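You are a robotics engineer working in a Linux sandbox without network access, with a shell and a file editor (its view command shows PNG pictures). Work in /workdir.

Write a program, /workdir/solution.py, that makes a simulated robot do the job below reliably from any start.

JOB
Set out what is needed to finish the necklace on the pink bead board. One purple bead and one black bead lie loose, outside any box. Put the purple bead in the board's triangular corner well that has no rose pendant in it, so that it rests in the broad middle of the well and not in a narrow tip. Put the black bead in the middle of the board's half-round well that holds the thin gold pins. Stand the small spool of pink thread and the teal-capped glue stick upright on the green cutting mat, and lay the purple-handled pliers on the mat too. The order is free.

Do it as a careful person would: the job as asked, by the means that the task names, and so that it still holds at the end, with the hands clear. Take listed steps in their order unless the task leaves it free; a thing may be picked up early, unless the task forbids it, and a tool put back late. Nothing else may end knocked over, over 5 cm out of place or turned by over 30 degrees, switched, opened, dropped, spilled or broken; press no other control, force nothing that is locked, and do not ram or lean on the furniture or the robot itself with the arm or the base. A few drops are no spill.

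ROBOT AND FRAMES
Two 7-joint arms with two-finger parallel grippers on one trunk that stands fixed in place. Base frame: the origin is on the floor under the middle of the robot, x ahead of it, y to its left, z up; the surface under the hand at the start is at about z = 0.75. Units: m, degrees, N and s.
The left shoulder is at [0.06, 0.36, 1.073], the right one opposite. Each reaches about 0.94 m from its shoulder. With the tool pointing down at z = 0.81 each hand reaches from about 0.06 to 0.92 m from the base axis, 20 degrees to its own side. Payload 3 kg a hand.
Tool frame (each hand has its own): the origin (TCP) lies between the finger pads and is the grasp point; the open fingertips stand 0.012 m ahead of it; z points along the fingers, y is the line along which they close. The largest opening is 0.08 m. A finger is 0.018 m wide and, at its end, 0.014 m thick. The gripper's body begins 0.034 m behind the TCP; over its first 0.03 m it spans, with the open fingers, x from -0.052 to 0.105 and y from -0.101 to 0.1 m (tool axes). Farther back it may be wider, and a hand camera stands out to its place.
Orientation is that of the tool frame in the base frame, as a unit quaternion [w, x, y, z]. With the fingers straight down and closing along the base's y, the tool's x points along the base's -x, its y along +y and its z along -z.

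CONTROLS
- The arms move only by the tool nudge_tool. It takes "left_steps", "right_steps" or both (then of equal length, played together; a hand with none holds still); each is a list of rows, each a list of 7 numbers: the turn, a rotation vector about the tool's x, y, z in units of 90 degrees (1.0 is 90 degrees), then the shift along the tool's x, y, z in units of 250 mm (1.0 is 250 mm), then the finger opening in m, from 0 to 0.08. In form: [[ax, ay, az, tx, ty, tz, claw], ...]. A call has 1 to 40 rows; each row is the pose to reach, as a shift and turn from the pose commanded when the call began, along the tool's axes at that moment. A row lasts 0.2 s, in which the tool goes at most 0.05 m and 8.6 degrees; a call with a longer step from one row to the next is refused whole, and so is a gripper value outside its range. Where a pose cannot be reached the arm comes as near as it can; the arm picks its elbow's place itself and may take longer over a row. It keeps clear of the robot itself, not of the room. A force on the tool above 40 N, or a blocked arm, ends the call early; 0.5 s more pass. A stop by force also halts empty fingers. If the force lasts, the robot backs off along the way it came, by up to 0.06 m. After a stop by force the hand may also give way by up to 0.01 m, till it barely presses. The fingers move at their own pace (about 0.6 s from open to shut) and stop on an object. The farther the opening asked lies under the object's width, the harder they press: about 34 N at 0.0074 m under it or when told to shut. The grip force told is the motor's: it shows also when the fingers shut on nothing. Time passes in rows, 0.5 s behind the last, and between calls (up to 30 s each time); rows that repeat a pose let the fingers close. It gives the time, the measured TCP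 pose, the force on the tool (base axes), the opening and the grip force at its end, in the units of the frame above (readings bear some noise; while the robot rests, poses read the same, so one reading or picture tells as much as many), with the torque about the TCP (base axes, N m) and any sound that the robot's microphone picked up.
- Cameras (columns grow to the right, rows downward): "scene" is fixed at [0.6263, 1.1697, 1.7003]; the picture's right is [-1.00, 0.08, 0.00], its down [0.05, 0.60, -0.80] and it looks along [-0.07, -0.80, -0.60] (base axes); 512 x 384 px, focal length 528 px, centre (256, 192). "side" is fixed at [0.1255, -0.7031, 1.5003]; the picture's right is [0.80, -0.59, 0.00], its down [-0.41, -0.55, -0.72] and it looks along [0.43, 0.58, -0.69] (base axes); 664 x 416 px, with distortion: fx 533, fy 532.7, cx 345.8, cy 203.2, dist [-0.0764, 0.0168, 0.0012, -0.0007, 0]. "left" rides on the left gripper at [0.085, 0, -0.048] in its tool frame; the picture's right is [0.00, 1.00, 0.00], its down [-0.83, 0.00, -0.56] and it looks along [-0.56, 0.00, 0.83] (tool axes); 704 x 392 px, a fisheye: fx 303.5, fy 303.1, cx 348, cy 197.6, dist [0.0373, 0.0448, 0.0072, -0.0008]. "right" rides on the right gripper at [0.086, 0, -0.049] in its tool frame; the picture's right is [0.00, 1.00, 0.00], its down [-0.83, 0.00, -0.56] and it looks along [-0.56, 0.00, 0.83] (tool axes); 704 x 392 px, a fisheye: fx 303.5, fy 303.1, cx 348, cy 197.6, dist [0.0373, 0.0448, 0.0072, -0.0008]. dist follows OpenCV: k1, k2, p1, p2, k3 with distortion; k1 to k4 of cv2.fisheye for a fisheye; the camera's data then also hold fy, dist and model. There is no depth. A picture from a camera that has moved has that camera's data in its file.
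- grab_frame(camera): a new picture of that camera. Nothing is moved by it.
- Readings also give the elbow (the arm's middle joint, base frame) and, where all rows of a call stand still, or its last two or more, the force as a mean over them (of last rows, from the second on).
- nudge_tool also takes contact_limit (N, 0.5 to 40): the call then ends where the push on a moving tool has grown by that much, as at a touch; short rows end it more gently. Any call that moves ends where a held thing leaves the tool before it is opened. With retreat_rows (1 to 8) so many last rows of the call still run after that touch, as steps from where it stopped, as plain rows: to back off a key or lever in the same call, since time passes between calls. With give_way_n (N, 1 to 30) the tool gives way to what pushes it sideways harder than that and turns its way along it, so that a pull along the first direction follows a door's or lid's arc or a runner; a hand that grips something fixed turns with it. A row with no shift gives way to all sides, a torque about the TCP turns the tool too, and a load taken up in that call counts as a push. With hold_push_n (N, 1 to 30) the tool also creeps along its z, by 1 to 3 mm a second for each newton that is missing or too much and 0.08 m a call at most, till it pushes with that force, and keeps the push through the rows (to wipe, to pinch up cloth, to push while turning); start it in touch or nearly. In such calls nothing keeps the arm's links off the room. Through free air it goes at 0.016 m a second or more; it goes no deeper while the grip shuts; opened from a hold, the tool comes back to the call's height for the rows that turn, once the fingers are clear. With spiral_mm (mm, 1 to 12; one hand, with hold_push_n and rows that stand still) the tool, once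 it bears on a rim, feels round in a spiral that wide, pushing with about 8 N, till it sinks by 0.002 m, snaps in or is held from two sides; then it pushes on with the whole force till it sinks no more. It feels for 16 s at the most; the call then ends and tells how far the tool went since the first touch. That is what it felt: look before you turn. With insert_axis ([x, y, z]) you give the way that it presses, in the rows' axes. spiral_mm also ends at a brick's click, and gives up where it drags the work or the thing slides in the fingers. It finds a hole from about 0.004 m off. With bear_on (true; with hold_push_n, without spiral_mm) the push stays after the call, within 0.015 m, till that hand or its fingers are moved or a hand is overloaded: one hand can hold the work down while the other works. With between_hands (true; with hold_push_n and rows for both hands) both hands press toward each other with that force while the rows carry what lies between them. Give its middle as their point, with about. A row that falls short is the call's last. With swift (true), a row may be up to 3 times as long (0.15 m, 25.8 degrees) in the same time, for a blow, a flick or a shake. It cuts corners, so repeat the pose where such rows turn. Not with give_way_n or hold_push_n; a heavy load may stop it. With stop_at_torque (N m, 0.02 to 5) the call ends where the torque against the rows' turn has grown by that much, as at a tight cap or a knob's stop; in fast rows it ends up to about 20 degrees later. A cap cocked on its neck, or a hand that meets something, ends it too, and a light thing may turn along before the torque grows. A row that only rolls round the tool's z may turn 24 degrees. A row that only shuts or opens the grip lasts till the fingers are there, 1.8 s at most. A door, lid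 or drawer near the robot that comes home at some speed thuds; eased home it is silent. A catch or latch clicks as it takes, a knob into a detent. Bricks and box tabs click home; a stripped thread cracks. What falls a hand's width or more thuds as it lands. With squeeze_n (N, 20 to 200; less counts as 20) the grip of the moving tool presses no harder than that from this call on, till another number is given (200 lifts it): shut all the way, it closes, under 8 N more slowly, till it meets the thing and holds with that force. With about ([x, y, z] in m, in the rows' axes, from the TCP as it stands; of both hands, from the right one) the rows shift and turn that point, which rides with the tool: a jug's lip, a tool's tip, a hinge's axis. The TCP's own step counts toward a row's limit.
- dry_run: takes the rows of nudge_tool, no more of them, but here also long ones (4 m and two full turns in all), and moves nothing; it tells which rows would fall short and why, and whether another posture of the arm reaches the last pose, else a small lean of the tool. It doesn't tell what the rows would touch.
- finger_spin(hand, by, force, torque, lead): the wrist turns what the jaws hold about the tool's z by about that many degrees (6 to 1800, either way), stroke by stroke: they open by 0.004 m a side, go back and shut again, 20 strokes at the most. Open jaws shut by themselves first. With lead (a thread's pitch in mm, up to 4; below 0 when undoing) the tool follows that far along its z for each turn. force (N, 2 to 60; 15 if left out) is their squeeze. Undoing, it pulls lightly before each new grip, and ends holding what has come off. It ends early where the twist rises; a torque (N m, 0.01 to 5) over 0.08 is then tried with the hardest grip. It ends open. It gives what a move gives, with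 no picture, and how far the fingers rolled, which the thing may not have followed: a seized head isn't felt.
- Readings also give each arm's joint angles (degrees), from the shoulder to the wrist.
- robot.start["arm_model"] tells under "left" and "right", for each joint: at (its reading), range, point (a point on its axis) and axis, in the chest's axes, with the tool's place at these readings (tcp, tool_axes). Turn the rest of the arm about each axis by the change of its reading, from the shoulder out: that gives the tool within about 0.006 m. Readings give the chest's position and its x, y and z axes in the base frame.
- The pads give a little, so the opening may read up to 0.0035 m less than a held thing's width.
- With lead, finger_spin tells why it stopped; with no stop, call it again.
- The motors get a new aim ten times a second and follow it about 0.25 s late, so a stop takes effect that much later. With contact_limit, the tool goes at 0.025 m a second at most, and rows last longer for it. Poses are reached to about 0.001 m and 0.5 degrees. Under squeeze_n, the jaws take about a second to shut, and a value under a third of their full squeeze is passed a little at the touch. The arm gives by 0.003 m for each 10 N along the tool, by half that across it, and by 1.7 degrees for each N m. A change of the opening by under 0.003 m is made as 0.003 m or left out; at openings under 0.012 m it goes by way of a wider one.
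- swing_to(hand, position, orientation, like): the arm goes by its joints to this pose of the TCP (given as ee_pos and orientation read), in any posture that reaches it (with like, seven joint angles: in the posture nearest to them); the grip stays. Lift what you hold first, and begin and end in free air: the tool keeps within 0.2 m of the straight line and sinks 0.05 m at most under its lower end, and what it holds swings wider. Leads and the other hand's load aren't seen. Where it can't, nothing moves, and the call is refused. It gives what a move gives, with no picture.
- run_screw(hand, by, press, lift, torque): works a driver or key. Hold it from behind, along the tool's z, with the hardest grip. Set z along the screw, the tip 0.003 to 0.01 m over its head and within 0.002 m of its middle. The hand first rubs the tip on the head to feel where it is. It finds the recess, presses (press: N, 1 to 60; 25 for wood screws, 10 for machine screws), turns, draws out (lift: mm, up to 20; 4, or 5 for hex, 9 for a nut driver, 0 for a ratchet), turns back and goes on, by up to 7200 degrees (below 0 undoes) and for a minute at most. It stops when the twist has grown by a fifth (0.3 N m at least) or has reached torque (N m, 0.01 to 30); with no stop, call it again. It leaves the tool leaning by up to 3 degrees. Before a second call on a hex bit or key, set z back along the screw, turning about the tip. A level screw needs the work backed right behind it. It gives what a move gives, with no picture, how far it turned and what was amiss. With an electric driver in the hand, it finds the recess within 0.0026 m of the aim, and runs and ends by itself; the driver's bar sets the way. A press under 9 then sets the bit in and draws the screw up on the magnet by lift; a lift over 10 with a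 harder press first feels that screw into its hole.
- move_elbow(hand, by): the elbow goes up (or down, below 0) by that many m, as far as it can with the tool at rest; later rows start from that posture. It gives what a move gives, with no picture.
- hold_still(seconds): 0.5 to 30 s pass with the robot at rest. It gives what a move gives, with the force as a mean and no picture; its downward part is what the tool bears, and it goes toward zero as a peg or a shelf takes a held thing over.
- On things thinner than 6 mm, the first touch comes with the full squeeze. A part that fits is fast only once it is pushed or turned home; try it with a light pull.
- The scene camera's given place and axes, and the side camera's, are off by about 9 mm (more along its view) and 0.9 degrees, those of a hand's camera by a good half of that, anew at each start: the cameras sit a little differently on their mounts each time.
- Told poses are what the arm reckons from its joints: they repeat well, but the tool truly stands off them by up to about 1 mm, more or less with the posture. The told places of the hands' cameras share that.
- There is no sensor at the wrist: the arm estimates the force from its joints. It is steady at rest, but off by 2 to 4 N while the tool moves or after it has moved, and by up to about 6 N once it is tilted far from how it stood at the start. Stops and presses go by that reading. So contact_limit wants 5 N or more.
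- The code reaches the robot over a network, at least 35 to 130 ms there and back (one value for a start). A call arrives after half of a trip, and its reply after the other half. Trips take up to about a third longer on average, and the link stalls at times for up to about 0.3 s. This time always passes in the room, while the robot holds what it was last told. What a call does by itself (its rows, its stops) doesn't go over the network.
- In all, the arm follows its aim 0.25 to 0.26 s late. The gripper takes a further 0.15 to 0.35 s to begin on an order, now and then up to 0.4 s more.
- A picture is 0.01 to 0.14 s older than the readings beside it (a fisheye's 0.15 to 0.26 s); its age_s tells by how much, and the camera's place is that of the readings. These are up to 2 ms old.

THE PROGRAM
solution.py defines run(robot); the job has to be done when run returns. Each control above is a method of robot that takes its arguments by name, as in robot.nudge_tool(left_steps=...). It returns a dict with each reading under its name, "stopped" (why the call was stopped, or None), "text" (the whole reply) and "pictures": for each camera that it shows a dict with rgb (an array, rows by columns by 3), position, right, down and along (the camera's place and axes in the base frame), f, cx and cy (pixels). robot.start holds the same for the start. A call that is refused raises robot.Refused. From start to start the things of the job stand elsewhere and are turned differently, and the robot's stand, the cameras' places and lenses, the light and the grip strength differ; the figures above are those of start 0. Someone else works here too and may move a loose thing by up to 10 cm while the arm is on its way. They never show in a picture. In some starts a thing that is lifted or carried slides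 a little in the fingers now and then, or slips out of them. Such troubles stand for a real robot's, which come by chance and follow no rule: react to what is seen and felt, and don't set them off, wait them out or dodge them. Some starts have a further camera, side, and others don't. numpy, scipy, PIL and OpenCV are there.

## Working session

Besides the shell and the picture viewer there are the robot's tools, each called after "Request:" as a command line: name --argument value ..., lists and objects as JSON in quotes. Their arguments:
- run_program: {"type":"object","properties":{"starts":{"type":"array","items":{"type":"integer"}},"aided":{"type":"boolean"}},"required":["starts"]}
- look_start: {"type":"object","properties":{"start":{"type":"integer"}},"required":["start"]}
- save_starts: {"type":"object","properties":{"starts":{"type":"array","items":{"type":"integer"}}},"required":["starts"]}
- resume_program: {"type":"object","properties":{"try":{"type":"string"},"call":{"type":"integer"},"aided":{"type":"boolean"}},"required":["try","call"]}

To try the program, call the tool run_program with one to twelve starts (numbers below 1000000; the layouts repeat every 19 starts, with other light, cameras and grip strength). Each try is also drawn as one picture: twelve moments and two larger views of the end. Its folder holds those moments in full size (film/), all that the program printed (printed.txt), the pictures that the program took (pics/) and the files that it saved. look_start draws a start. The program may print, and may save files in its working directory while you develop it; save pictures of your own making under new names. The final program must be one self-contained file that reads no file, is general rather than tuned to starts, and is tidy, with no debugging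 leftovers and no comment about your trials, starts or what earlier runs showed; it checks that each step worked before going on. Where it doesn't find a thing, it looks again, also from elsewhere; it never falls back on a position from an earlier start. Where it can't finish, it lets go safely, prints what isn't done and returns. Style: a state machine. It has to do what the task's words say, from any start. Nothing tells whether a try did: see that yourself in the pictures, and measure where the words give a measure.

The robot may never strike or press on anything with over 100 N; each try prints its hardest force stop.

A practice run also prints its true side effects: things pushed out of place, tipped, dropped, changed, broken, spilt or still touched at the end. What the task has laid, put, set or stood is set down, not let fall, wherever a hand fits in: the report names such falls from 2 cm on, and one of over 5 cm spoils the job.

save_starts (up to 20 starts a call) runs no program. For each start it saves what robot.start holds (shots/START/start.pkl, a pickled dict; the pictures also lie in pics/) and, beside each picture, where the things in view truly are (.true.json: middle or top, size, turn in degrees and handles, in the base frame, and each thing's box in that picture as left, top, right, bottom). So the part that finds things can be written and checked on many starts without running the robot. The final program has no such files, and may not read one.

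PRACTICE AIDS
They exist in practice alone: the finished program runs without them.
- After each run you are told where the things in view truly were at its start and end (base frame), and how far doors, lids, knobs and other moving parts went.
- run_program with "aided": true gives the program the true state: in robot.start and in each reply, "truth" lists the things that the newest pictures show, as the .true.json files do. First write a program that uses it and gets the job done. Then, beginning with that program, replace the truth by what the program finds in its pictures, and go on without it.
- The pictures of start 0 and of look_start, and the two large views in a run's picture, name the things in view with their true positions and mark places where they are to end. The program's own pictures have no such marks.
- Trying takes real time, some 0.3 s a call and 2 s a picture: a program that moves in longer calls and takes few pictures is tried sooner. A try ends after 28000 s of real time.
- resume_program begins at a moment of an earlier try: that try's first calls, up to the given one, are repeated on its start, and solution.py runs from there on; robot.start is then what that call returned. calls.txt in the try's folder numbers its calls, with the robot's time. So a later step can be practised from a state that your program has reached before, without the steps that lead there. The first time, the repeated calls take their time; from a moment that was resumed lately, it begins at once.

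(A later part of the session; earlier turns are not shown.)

View /workdir/view/a.png

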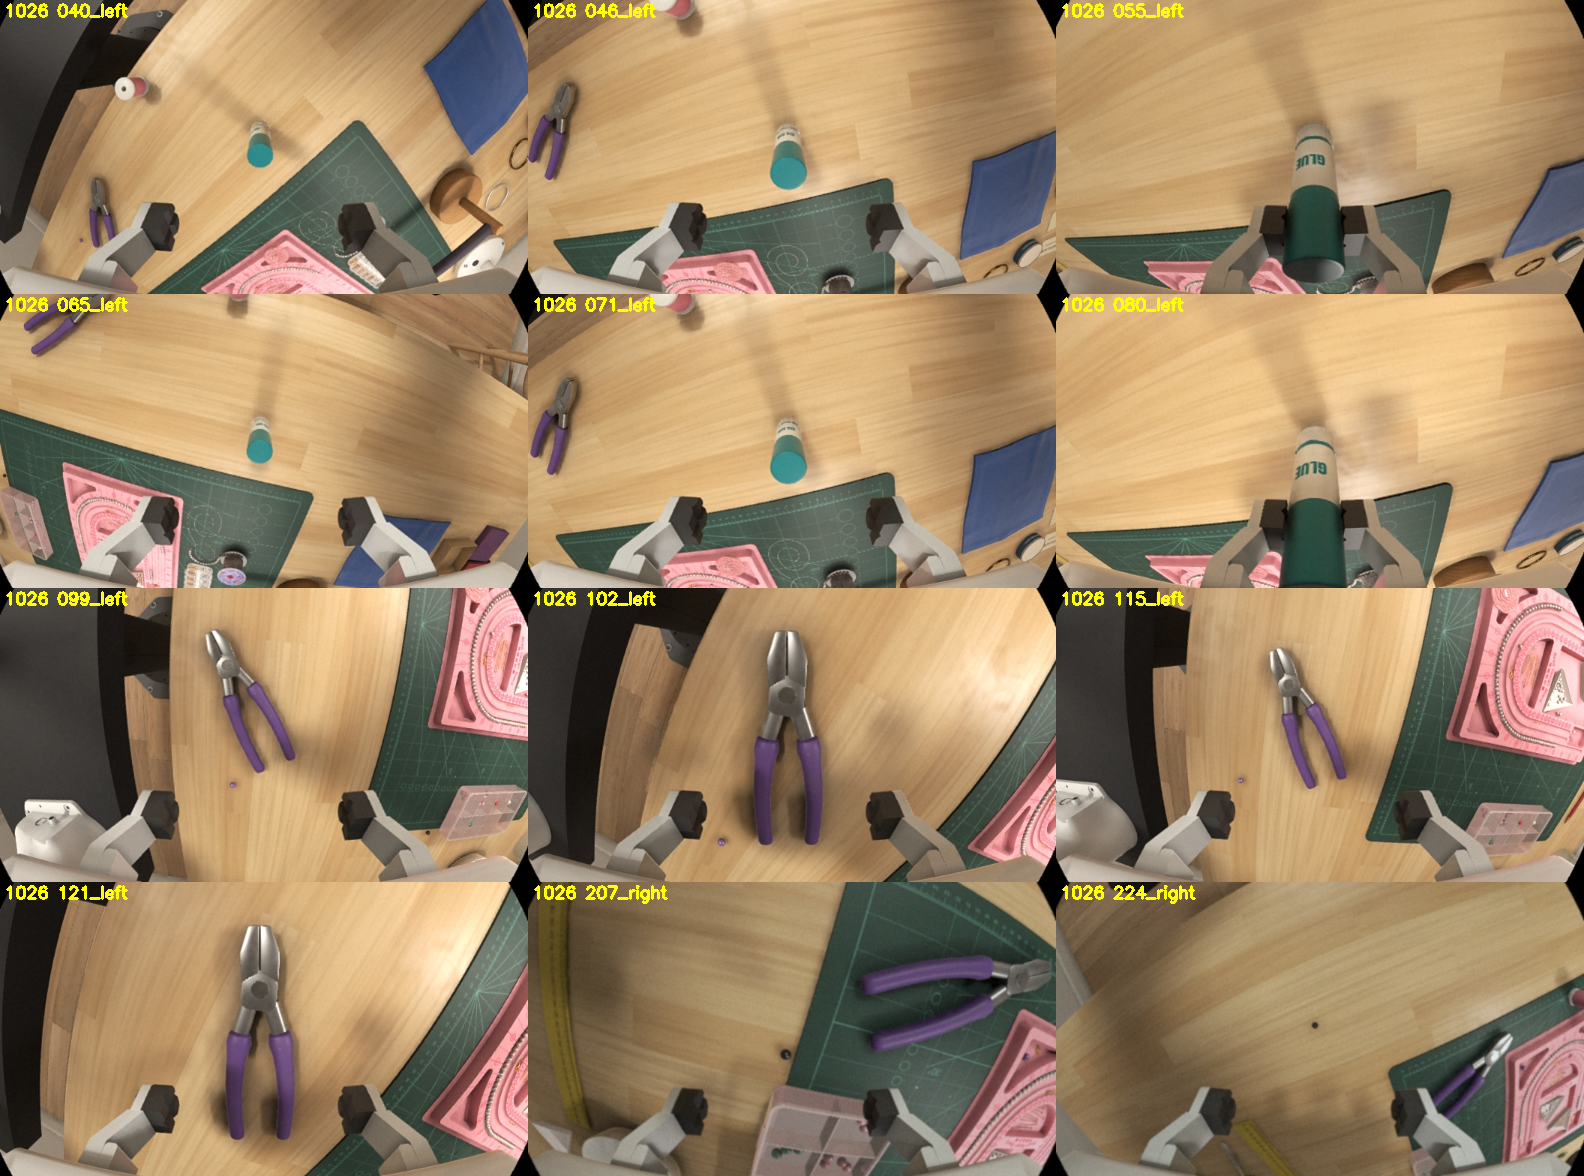

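View /workdir/view/b.png

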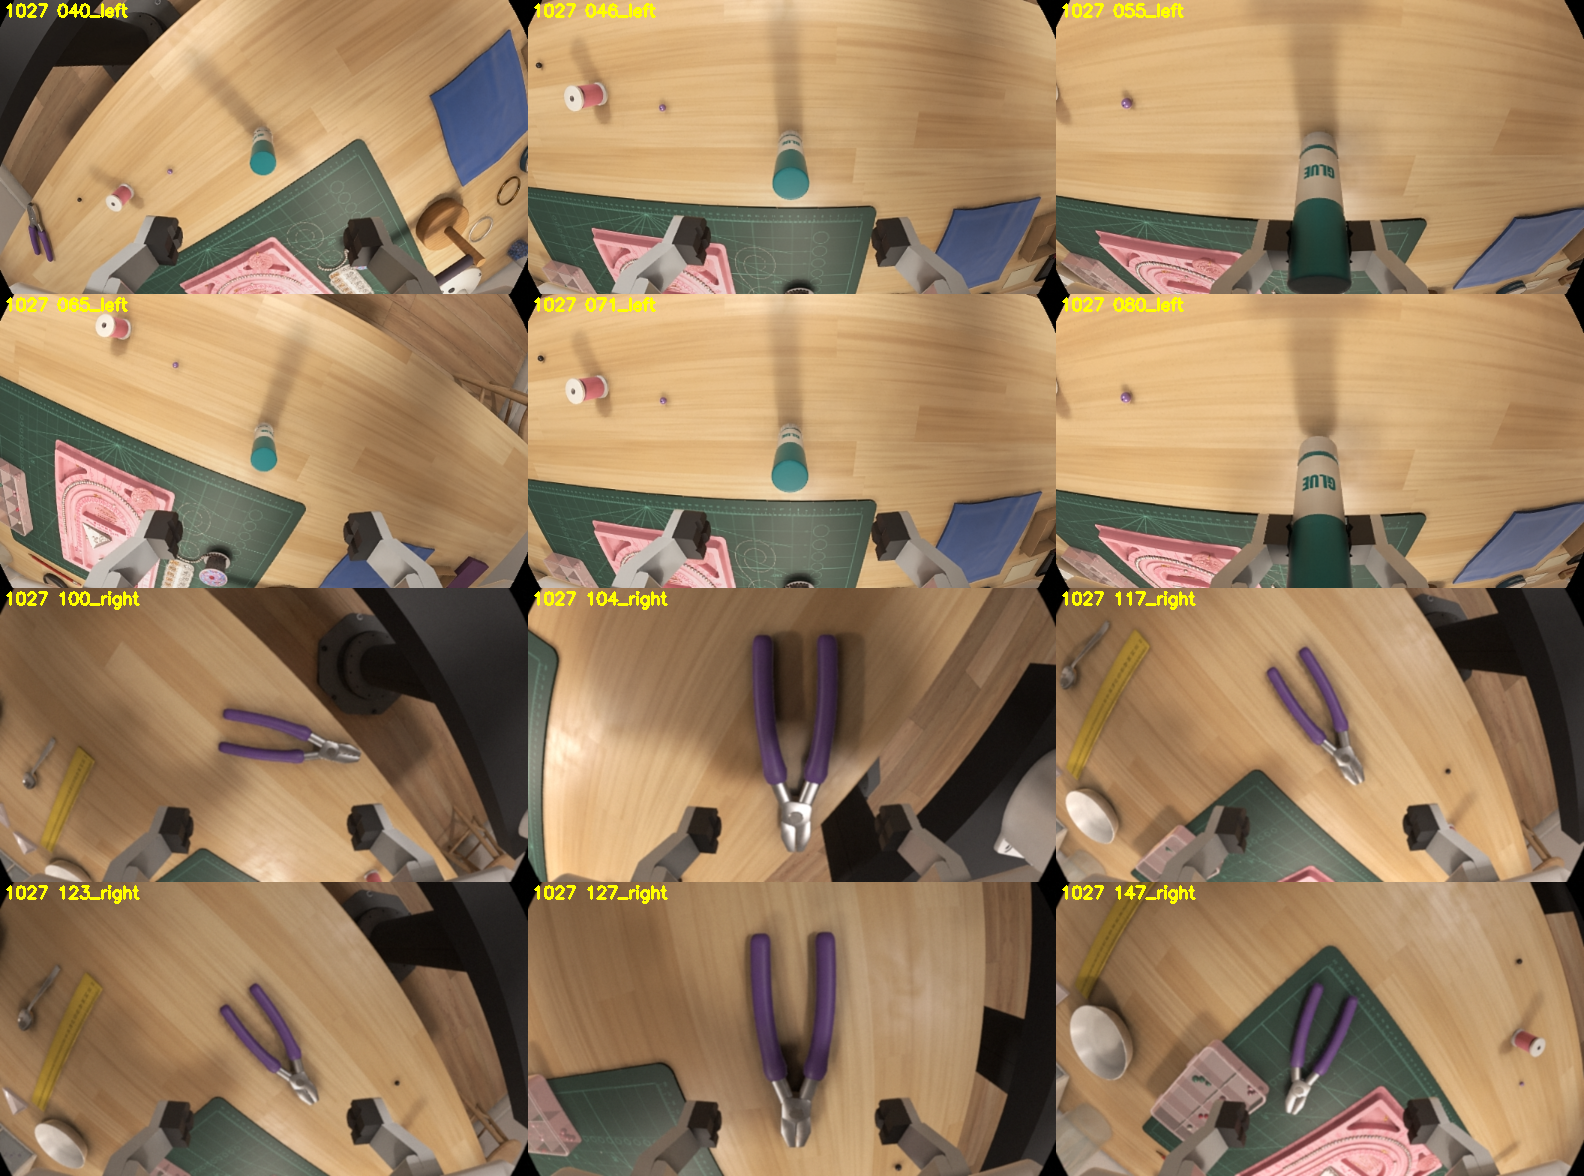

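View /workdir/view/c.png

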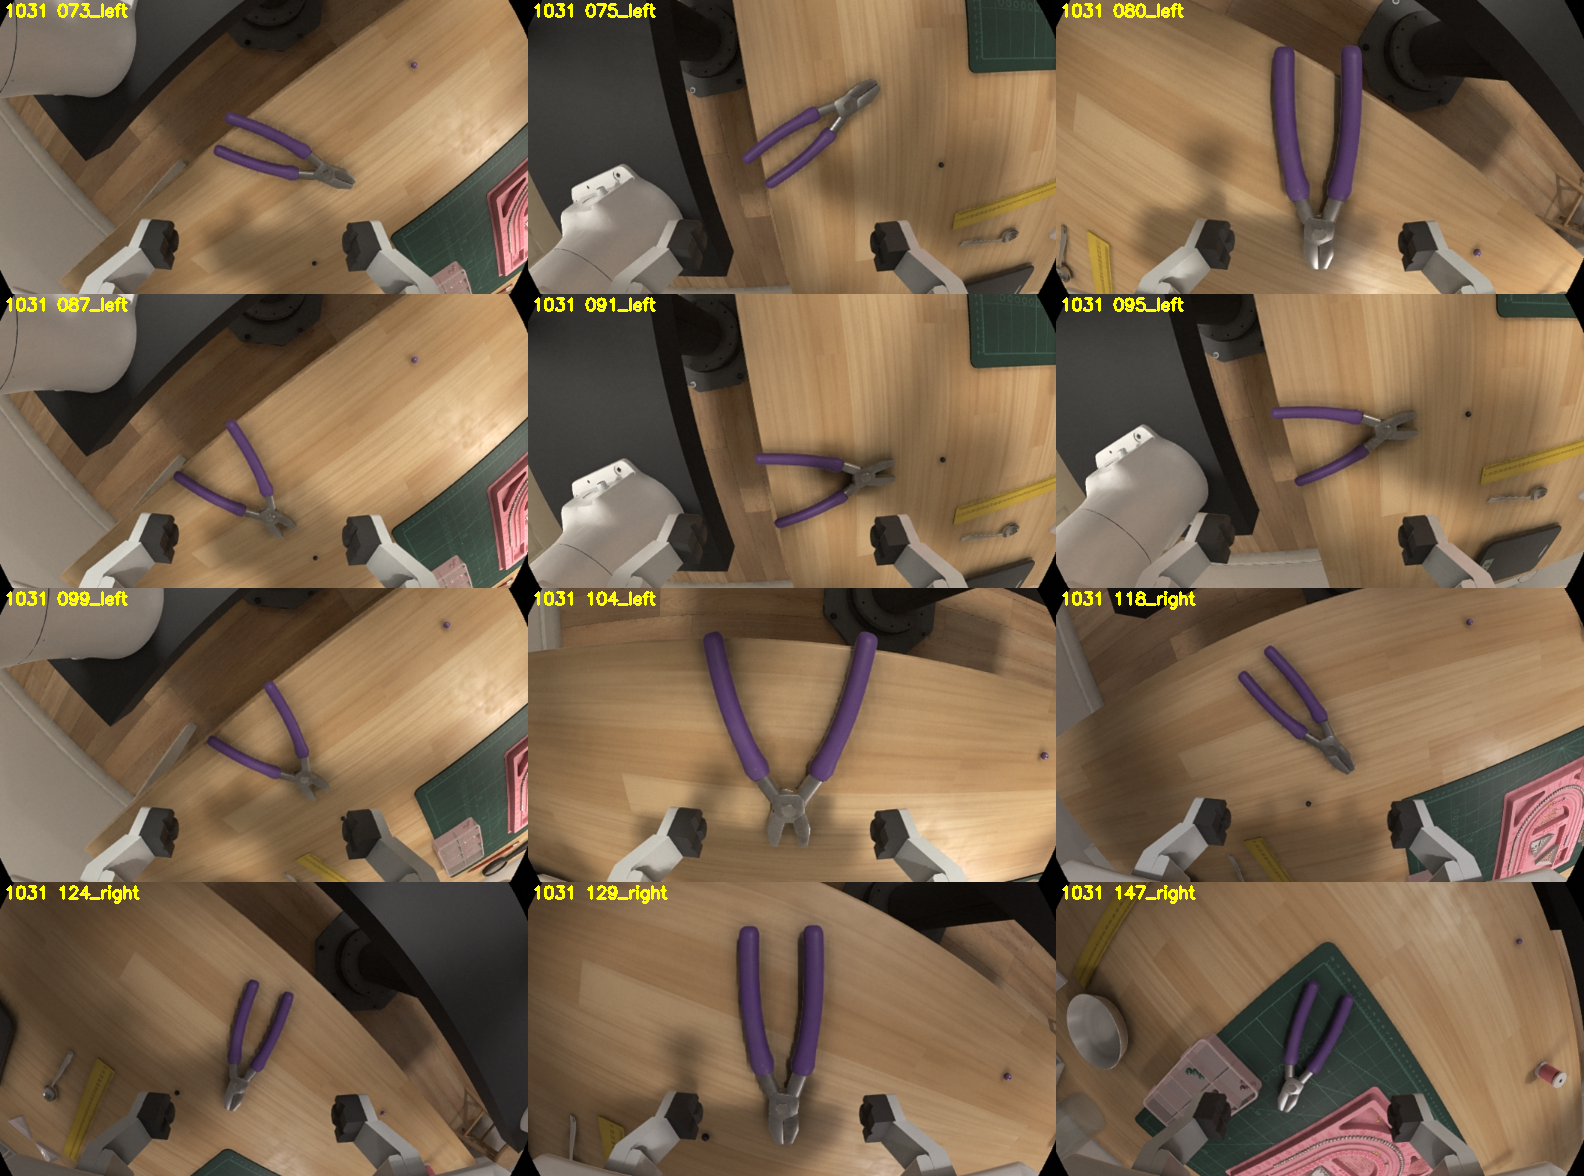

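```bash
cd /workdir && grep -n "^class \|^def \|    def " solution.py | sed -n '1,200p'
```

```text
33:def wrap(angle, period=360.0):
37:def heading(vector):
41:def turn2(angle):
46:def at_height(xy, z):
51:def distance(a, b):
56:def ring(radius, count):
61:def disc(radius, step):
67:def block(step, *ranges):
73:def blur(image, sigma):
77:def ramp(value, low, high):
82:class Grid:
85:    def __init__(self, low, high, cell):
91:    def around(cls, middle, radius, cell):
95:    def place(self, index):
98:    def index(self, points):
109:def colour_layers(rgb, seen):
111:    def tints(sigma):
115:    def morph(image, operation, size):
149:class Camera:
152:    def __init__(self):
156:    def balance(self, views):
167:    def calibrate(self, views):
173:        def sight(error, index, rays):
180:        def pair_up(error, gate):
197:        def misses(error, i, rays_i, j, rays_j, heights):
204:        def fit(error, pairs, scales):
205:            def residuals(e):
225:class View:
228:    def __init__(self, picture, camera):
237:    def forget(self):
242:    def origin(self):
246:    def axes(self):
249:    def pixels(self, points):
256:    def rays(self, pixels):
265:    def ground(self, pixels, z):
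269:    def sample(self, name, points):
273:    def read(self, name, pixels):
280:    def shows(self, points, slant=55):
283:    def slant(self, points):
288:    def layer(self, name):
293:    def unobstructed(self):
301:    def marks(self):
323:class Form:
337:    def height(self):
341:def upright_body(radius, height):
346:def lying_body(radius, length):
350:def far_rim(radius, z):
356:def near_arcs(radius, *heights):
362:def flanks(span, half_y, z):
367:def outline(half_x, half_y, step):
372:def pliers_form(spread):
374:    def both_halves(points, z=0.008):
378:    def handle(*offsets):
439:class Sighting:
446:    def world(self, points):
451:    def body(self):
455:    def grip(self):
458:    def agreement(self, other, slack=1.0):
468:class Thing:
483:def peaks(view, name, z, size):
498:def pattern_scores(view, pattern, poses, surface):
511:def climb(score, pose, stages):
526:def match_pattern(view, form, seed, surface):
527:    def score(poses):
540:def match_bead(view, colour, seed, surface):
548:    def tones(poses, offsets):
553:    def contrast(inner, outer):
557:    def edge(poses):
580:def match_resting_bead(view, colour, seed, bench):
591:def match_forms(view, forms, seed, surface):
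601:def sightings(thing, view, bench, near=None, radius=None):
620:def best_sighting(thing, views, bench, near=None, radius=None, allowed=lambda sighting: True):
647:class Plate:
653:    def local(self, points):
656:    def world(self, points):
659:    def depth(self, points):
664:def fuse(views, name, points, slant=55):
673:def largest_plate(views, name, z):
686:def find_mat(views):
702:def find_table_edge(views, mat):
710:def fit_board(views, guess, reach):
718:    def score(poses):
732:def find_board(views):
741:    def necklace(end):
751:def pendant_side(views, board):
768:class Relief:
771:    def __init__(self, grid, heights):
774:    def rise(self, points, margin):
783:class Bench:
786:    def __init__(self, edge, mat, board, pendant):
791:    def well(self, name):
796:    def on_raised_part(self, points):
799:    def in_pin_well(self, points):
803:    def surface(self, point):
811:    def footprint(self, sighting, margin=0.0):
817:    def chart(self, views, sightings):
825:    def relief(self, sightings):
869:def finger_points(inner, opening):
877:def tool_axes(poses):
883:def carried(poses, points):
888:def at_level(pose, z):
892:def path_through(stations, step, turn):
902:class Arm:
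905:    def __init__(self, robot, name):
916:    def position(self):
920:    def width(self):
924:    def wound_up(self):
929:    def follow_reading(self, stopped=False):
939:    def rows(self, path):
947:    def move(self, *stations, speed=0.22, settle=2, **options):
963:    def route(self, pose):
967:    def travel(self, pose):
977:    def is_at(self, pose):
980:    def rest(self):
993:    def grip(self, opening, **options):
997:    def lower(self, z, slack=0.0):
1005:    def look(self):
1008:    def strain(self, poses):
1020:    def can_follow(self, stations):
1024:    def viewpoint(self, point, swing, height=0.24):
1045:class Plan:
1055:    def stations(self):
1059:def cheapest(costs, count, groups=None):
1067:def crowding(relief, poses, fingers, least=0.002):
1077:def picks(thing, arm, relief, relay):
1115:def spots(form, surface, relief, bench, keep_clear, arms):
1137:def puts(thing, arm, pick, opening, goals, relief):
1175:def carry_path(seen, pick, put, relief):
1187:def shift_in_hand(view, pose, seen, pick):
1199:def plans(thing, others, arms, bench, relay):
1231:class State(Enum):
1249:class Job:
1252:    def __init__(self, robot):
1267:    def run(self):
1285:    def use(self, arm):
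1292:    def views_from(self, arm, poses):
1299:    def sweep(self, arm, poses):
1302:    def look_at(self, point, swings=(-30, 30)):
1304:        def viewpoints(arm):
1308:        def effort(arm):
1315:    def others(self, thing):
1318:    def spot(self, thing, views, near=None, radius=None):
1322:        def allowed(sighting):
1330:    def inspect(self, thing, place):
1350:    def locate(self, thing):
1363:    def off_centre(self, bead):
1369:    def in_place(self, thing):
1378:    def survey(self):
1393:    def chart(self):
1412:    def choose(self):
1421:    def postpone(self):
1425:    def find(self):
1431:    def plan(self):
1440:    def approach(self):
1454:    def grasp(self):
1468:    def still_held(self):
1479:    def load_has_shifted(self):
1490:    def lift(self):
1497:    def carry(self):
1510:    def hold_over(self, pose):
1515:    def release(self, z):
1530:    def set_down(self):
1536:    def put_back(self):
1546:    def check(self):
1556:    def review(self):
1564:    def finish(self):
1570:def run(robot):
```

```bash
cd /workdir && sed -n '1425,1571p' solution.py; sed -n '1175,1186p' solution.py
```

```text
    def find(self):
        if not self.locate(self.thing):
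            return self.postpone()
        self.thing.done = self.in_place(self.thing)
        return State.CHOOSE if self.thing.done else State.PLAN

    def plan(self):
        """Choose the arm, the grasp and the place; relay the thing if no arm can do it all."""
        for relay in (False,) if self.thing.done else (False, True):
            for plan in plans(self.thing, self.others(self.thing), self.sighted, self.bench, relay)[:12]:
                if self.use(plan.arm).can_follow(plan.stations):
                    self.course = plan
                    return State.APPROACH
        return self.postpone()

    def approach(self):
        """Hover over the thing and make sure that it is still there."""
        seen, arm = self.thing.seen, self.course.arm
        hover = at_level(self.course.pick, seen.body[:, 2].max() + FINGERTIP + 0.05)
        if not arm.travel(np.r_[hover[:4], -15]):
            return State.CHOOSE
        there = any(map(seen.agreement, sightings(self.thing, arm.look(), self.bench, seen.place, 0.02)))
        found_there_anew = self.doubted is not None and distance(self.doubted, seen.place) < 0.002
        self.doubted = None if there else seen.place
        if not (there or found_there_anew):
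            return State.CHOOSE
        arm.opening = self.course.opening
        return State.GRASP if arm.move(hover, settle=3) else State.CHOOSE

    def grasp(self):
        """Go down round the thing, feeling for the table if it is a bead, and close the fingers."""
        form, arm, pick = self.thing.seen.form, self.course.arm, self.course.pick
        self.thing.done = self.reviewed = False
        arm.lower(pick[2], 0.004 if form is BEAD else 0)
        if arm.position[2] < pick[2] + 0.002:
            arm.grip(0, squeeze_n=form.squeeze)
            self.holding = form.width[0] < arm.width < form.width[1]
            if self.holding:
                return State.LIFT
            arm.grip(self.course.opening)
        self.thing.missed.append(pick)
        return State.CHOOSE

    def still_held(self):
        """Feel whether the thing is in the fingers; if not, note where to look for it."""
        arm = self.course.arm
        if arm.reading["stopped"]:
            arm.grip(0)
        self.holding = arm.width > 0.002
        if not self.holding:
            self.thing.seen.place = at_height(arm.position, TABLE)
            self.thing.dropped = True
        return self.holding

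    def load_has_shifted(self):
        """Look how the thing sits in the fingers, and allow for a shift in the pick and the put."""
        course, seen = self.course, self.thing.seen
        if not seen.form.side:
            return False
        shift = shift_in_hand(course.arm.look(), course.arm.pose, seen, course.pick)
        if shift[2] < 0.006 and abs(shift[4]) < 6:
            return False
        course.pick, course.put = course.pick + shift, course.put + shift
        return True

    def lift(self):
        """Lift the thing just clear; if it slides in the fingers, it has to be taken anew."""
        arrived = self.course.arm.move(self.course.path[0], speed=0.04)
        if not self.still_held():
            return State.CHOOSE
        return State.PUT_BACK if self.load_has_shifted() or not arrived else State.CARRY

    def carry(self):
        """Take the thing over its place, and right it if it has swung in the fingers."""
        course, arm = self.course, self.course.arm
        arrived = arm.move(*course.path[1:])
        if not self.still_held():
            return State.CHOOSE
        if not arrived:
            self.thing.unreached.append(course.put)
            return State.PUT_BACK
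        if self.load_has_shifted():
            self.hold_over(course.put)
        return State.SET_DOWN

    def hold_over(self, pose):
        arm = self.course.arm
        above = at_level(pose, max(arm.pose[2], pose[2] + 0.005))
        arm.move(at_level(arm.pose, above[2]), above, speed=0.04)

    def release(self, z):
        """Lower the thing until it is borne, or a bead as far as the fingers fit, and let go."""
        arm, bead = self.course.arm, self.thing.seen.form is BEAD
        slack = 0.008 if not bead else 0.005 if z - FINGERTIP < BOARD else 0.0
        for _ in range(3):
            before = arm.position[2]
            touched = arm.lower(z, slack)
            if not self.still_held():
                return False
            if not touched or arm.position[2] < z + 0.002 or before - arm.position[2] < 0.002:
                break
        arm.grip(BEAD.openings[1] if bead else self.course.opening)
        self.holding = False
        return True

    def set_down(self):
        if not self.release(self.course.put[2]):
            return State.CHOOSE
        self.thing.seen = self.course.goal
        return State.CHECK

    def put_back(self):
        """Return the thing to where it was taken from."""
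        course, arm = self.course, self.course.arm
        passed = np.linalg.norm((course.path - arm.pose) * [1, 1, 1, 0.003, 0.003], axis=1).argmin()
        if passed > 2:
            arm.move(*course.path[passed - 2::-1])
        self.hold_over(course.pick)
        self.release(course.pick[2])
        return State.CHOOSE

    def check(self):
        """See that the thing is in its place; a bead that has rolled is centred again."""
        thing = self.thing
        thing.done = self.locate(thing) and self.in_place(thing)
        rolled = thing.done and thing.well and self.off_centre(thing) > WELL_CENTRED
        if rolled and thing.tries < MAX_TRIES - TRIES_IN_A_ROW:
            thing.tries += 1
            return State.PLAN
        return State.CHOOSE

    def review(self):
        """Look at everything once more; what is no longer in its place is done again."""
        for thing in reversed(self.things):
            if thing.done:
                thing.done = self.locate(thing) and self.in_place(thing)
        self.reviewed = True
        return State.CHOOSE

    def finish(self):
        for arm in self.arms:
            arm.rest()
        return State.END


def run(robot):
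    Job(robot).run()
def carry_path(seen, pick, put, relief):
    """Poses at which the hand and its load pass low over everything between pick and put."""
    held = (seen.body - pick[:3]) @ tool_axes(pick)
    path = path_through([at_level(pick, 0), at_level(pick, 0), at_level(put, 0)], 0.012, 4)
    points = np.concatenate([held, HAND, finger_points(0, seen.form.width[1])])
    needed = relief.rise(carried(path, points), 0.014) + CARRY_GAP
    needed[[0, -1]] = np.maximum(needed[[0, -1]], [pick[2] + CARRY_GAP, put[2]])
    rows = np.arange(len(path))
    path[:, 2] = (needed - 0.008 * np.abs(rows - rows[:, None])).max(1)
    return path
```

```bash
cd /workdir && for d in runs/022_* runs/023_* runs/024_*; do python - "$d" <<'E'
import sys
d=sys.argv[1]
L=[l.split() for l in open(d+'/calls.txt') if l.strip() and l.split()[0].isdigit()]
s=''.join({'nudge_tool':'n','grab_frame':'G','dry_run':'d','swing_to':'s'}.get(l[3],'?') for l in L)
import re
print(d[-4:],len(L),re.sub(r'n{3,}',lambda m:f'[{len(m.group())}]',s))
E
done
```

```text
1013 176 nnGnGnGnGnGnGnnGnGnGnGnGnGnGnGnGnGdnG[6]GnG[7]GnGnnGnGdnG[15]GnGnGnGdnG[14]GnGnGnGdnG[13]GnGnGnGdnG[14]GnGnGnGnGnGnGnGnGnGnnGnnGn
1014 181 nnGnGnGnGnGnGnnGnGnGnGnGnGnGnGnGnGdnG[6]GnG[7]GnGnnGnGdnG[15]GnGnGnGdnG[15]GnnGnGnGdnG[13]GnGnnGnGdnG[16]GnGnGnGnGnGnGnGnnGnGnnGnGn
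1015 194 nnGnGnGnGnGnGnnGnGnGnGnGnGnGnGnGnGdnG[6]GnG[7]GnGnnGnGdnG[15]GnGnnGnGdnGnnGnGnGnGdnG[14]GnGnGnGdnG[13]GnGnnGnnGdnG[17]GnGnGnGnGnGnGnGnnGnGnnGnGn
1016 185 nnGnGnGnGnGnGnnGnGnGnGnGnGnGnGnGnGdnG[6]GnG[7]GnGnnGnGdnnG[15]GnGnnGnGdnG[14]GnGnnGnnGdnG[13]GnGnGnGndnG[14]GnGnGnGnnGnnGnnGnGnnGnnGnnGnGn
1017 192 nnGnGnGnGnGnGnnGnGnGnGnGnGnGnGnGnGdnG[6]GnG[7]GnGnnGnGdnGnnGnGnGnGdnG[15]GnGnGnGdnG[15]GnGnGnGdnG[13]GnGnnGnGndnG[15]GnGnGnGnGnGnGnGnnGnGnnGnGn
1018 180 nnGnGnGnGnGnGnnGnGnGnGnGnGnGnGnGnGdnG[6]GnG[7]GnGnnGnGdnG[14]GnGnGnGdnG[15]GnGnGnGdnG[15]GnGnGnGndnG[13]GnGnGnGnnGnGnnGnGnnGnGnnGnGn
1019 189 nnGnGnGnGnGnGnnGnGnGnGnGnGnGnGnGnGdnG[6]GnG[7]GnGnnGnGdnGnnGnGdnnG[15]GnGnGnGndnG[14]GnGnGnGdnG[15]GnGnGnGdnG[14]GnGnGnGnGnGnnGnGnnGnGnnGnGn
1020 176 nnGnGnGnGnGnGnnGnGnGnGnGnGnGnGnGnGdnG[6]GnG[7]GnGnnGnGdnG[15]GnGnGnGdnG[14]GnGnGnGdnG[13]GnGnGnGdnG[15]GnGnGnGnGnGnGnGnGnGnnGnGn
1021 243 nnGnGnGnGnGnGnnGnGnGnGnGnGnGnGnGnGdnG[6]GnG[7]GnGnnGnGdnG[10]GnGnGnGdnG[15]GnGnGnGndnG[8]GnnGnGnnGnnGnnGndnG[15]GnnGnnGnnGndnG[13]GnnGnnGnnGndnG[17]GnnGnnGnnGnnGnsnGnnGnGnnGnGnnGnGn
1022 194 nnGnGnGnGnGnGnnGnGnGnGnGnGnGnGnGnGdnG[6]GnG[7]GnGnnGnGdnGnnGnGnGnGdnG[14]GnGnGnGndnG[14]GnGnGnGndnG[15]GnGnGnGndnG[15]GnGnGnGnGnGnGnGnnGnGnnGnnGn
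1023 186 nnGnGnGnGnGnGnnGnGnGnGnGnGnGnGnGnGdnG[6]GnG[7]GnGnnGnGdnG[14]GnGnGnGdnG[15]GnnGnGnnGndnG[14]GnGnnGnGndnG[15]GnGnGnGnGnGnnGnnGnnGnGnnGnnGn
1024 205 nnGnGnGnGnGnGnnGnGnGnGnGnGnGnGnGnGdnG[6]GnG[7]GnGnnGnGdnG[15]GnGnGnGdnG[14]GnGnGnGdnG[13]GnGnGnGndnG[15]GnGnGnGdnnG[15]GnGnGnGnnGnGnGnGnGnGnnGnnGn
1025 183 nnGnGnGnGnGnGnnGnGnGnGnGnGnGnGnGnGdnG[6]GnG[7]GnGnnGnGdnG[15]GnGnnGnGdnG[14]GnGnGnGdnG[13]GnGnnGnnGdnG[16]GnnGnGnGnGnGnGnGnnGnGnnGnnGn
1026 241 nnGnGnGnGnGnGnnGnGnGnGnGnGnGnGnGnGdnG[6]G[7]GnGdnG[6]GnG[7]GnGnGnGdnG[10]GnGdnG[15]GnnGnGnGndnG[15]GnGnGnGdnG[14]GnGnGnGdnG[14]GnGnGnGdnG[15]GnGnGnGnGnGnGnGnnGnnGnnGnGn
1027 221 nnGnGnGnGnGnGnnGnGnGnGnGnGnGnGnGnGdnG[6]G[7]GnGdnG[6]GnG[7]GnGnnGnGdnG[10]GnGnGnGdnG[16]GnGnGnGdnG[15]GnnGnGnGdnG[13]GnGnGnGdnG[15]GnGnGnGnGnGnGnGnnGnGnnGnnGn
1028 191 nnGnGnGnGnGnGnnGnGnGnGnGnGnGnGnGnGdnG[6]GnG[7]GnGnnGnGdnG[15]GnnGnnGnnGndnG[15]GnnGnnGnnGndnG[14]GnnGnnGnnGndnG[14]GnGnGnGnGnGnGnGnnGnnGnnGnGn
1029 175 nnGnGnGnGnGnGnnGnGnGnGnGnGnGnGnGnGdnG[6]GnG[7]GnGnnGnGdnG[14]GnGnGnGdnG[14]GnGnGnGdnG[13]GnGnGnGdnG[15]GnGnGnGnGnGnGnGnGnGnnGnGn
1030 180 nnGnGnGnGnGnGnnGnGnGnGnGnGnGnGnGnGdnG[6]GnG[7]GnGnnGnGdnG[14]GnGnGnGdnG[15]GnGnGnGndnG[14]GnGnGnGndnG[14]GnGnGnGnGnGnGnGnnGnGnnGnnGn
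1031 220 nnGnGnGnGnGnGnnGnGnGnGnGnGnGnGnGnGdnG[6]GnG[7]GnGnGnGndnG[4]GnnGnnGnnGndnG[11]GnnGnGnGdnG[15]GnGnGnGdnG[14]GnGnGnGdnG[14]GnGnGnGdnG[16]GnGnGnGnGnGnGnGnnGnnGnnGnGn
```

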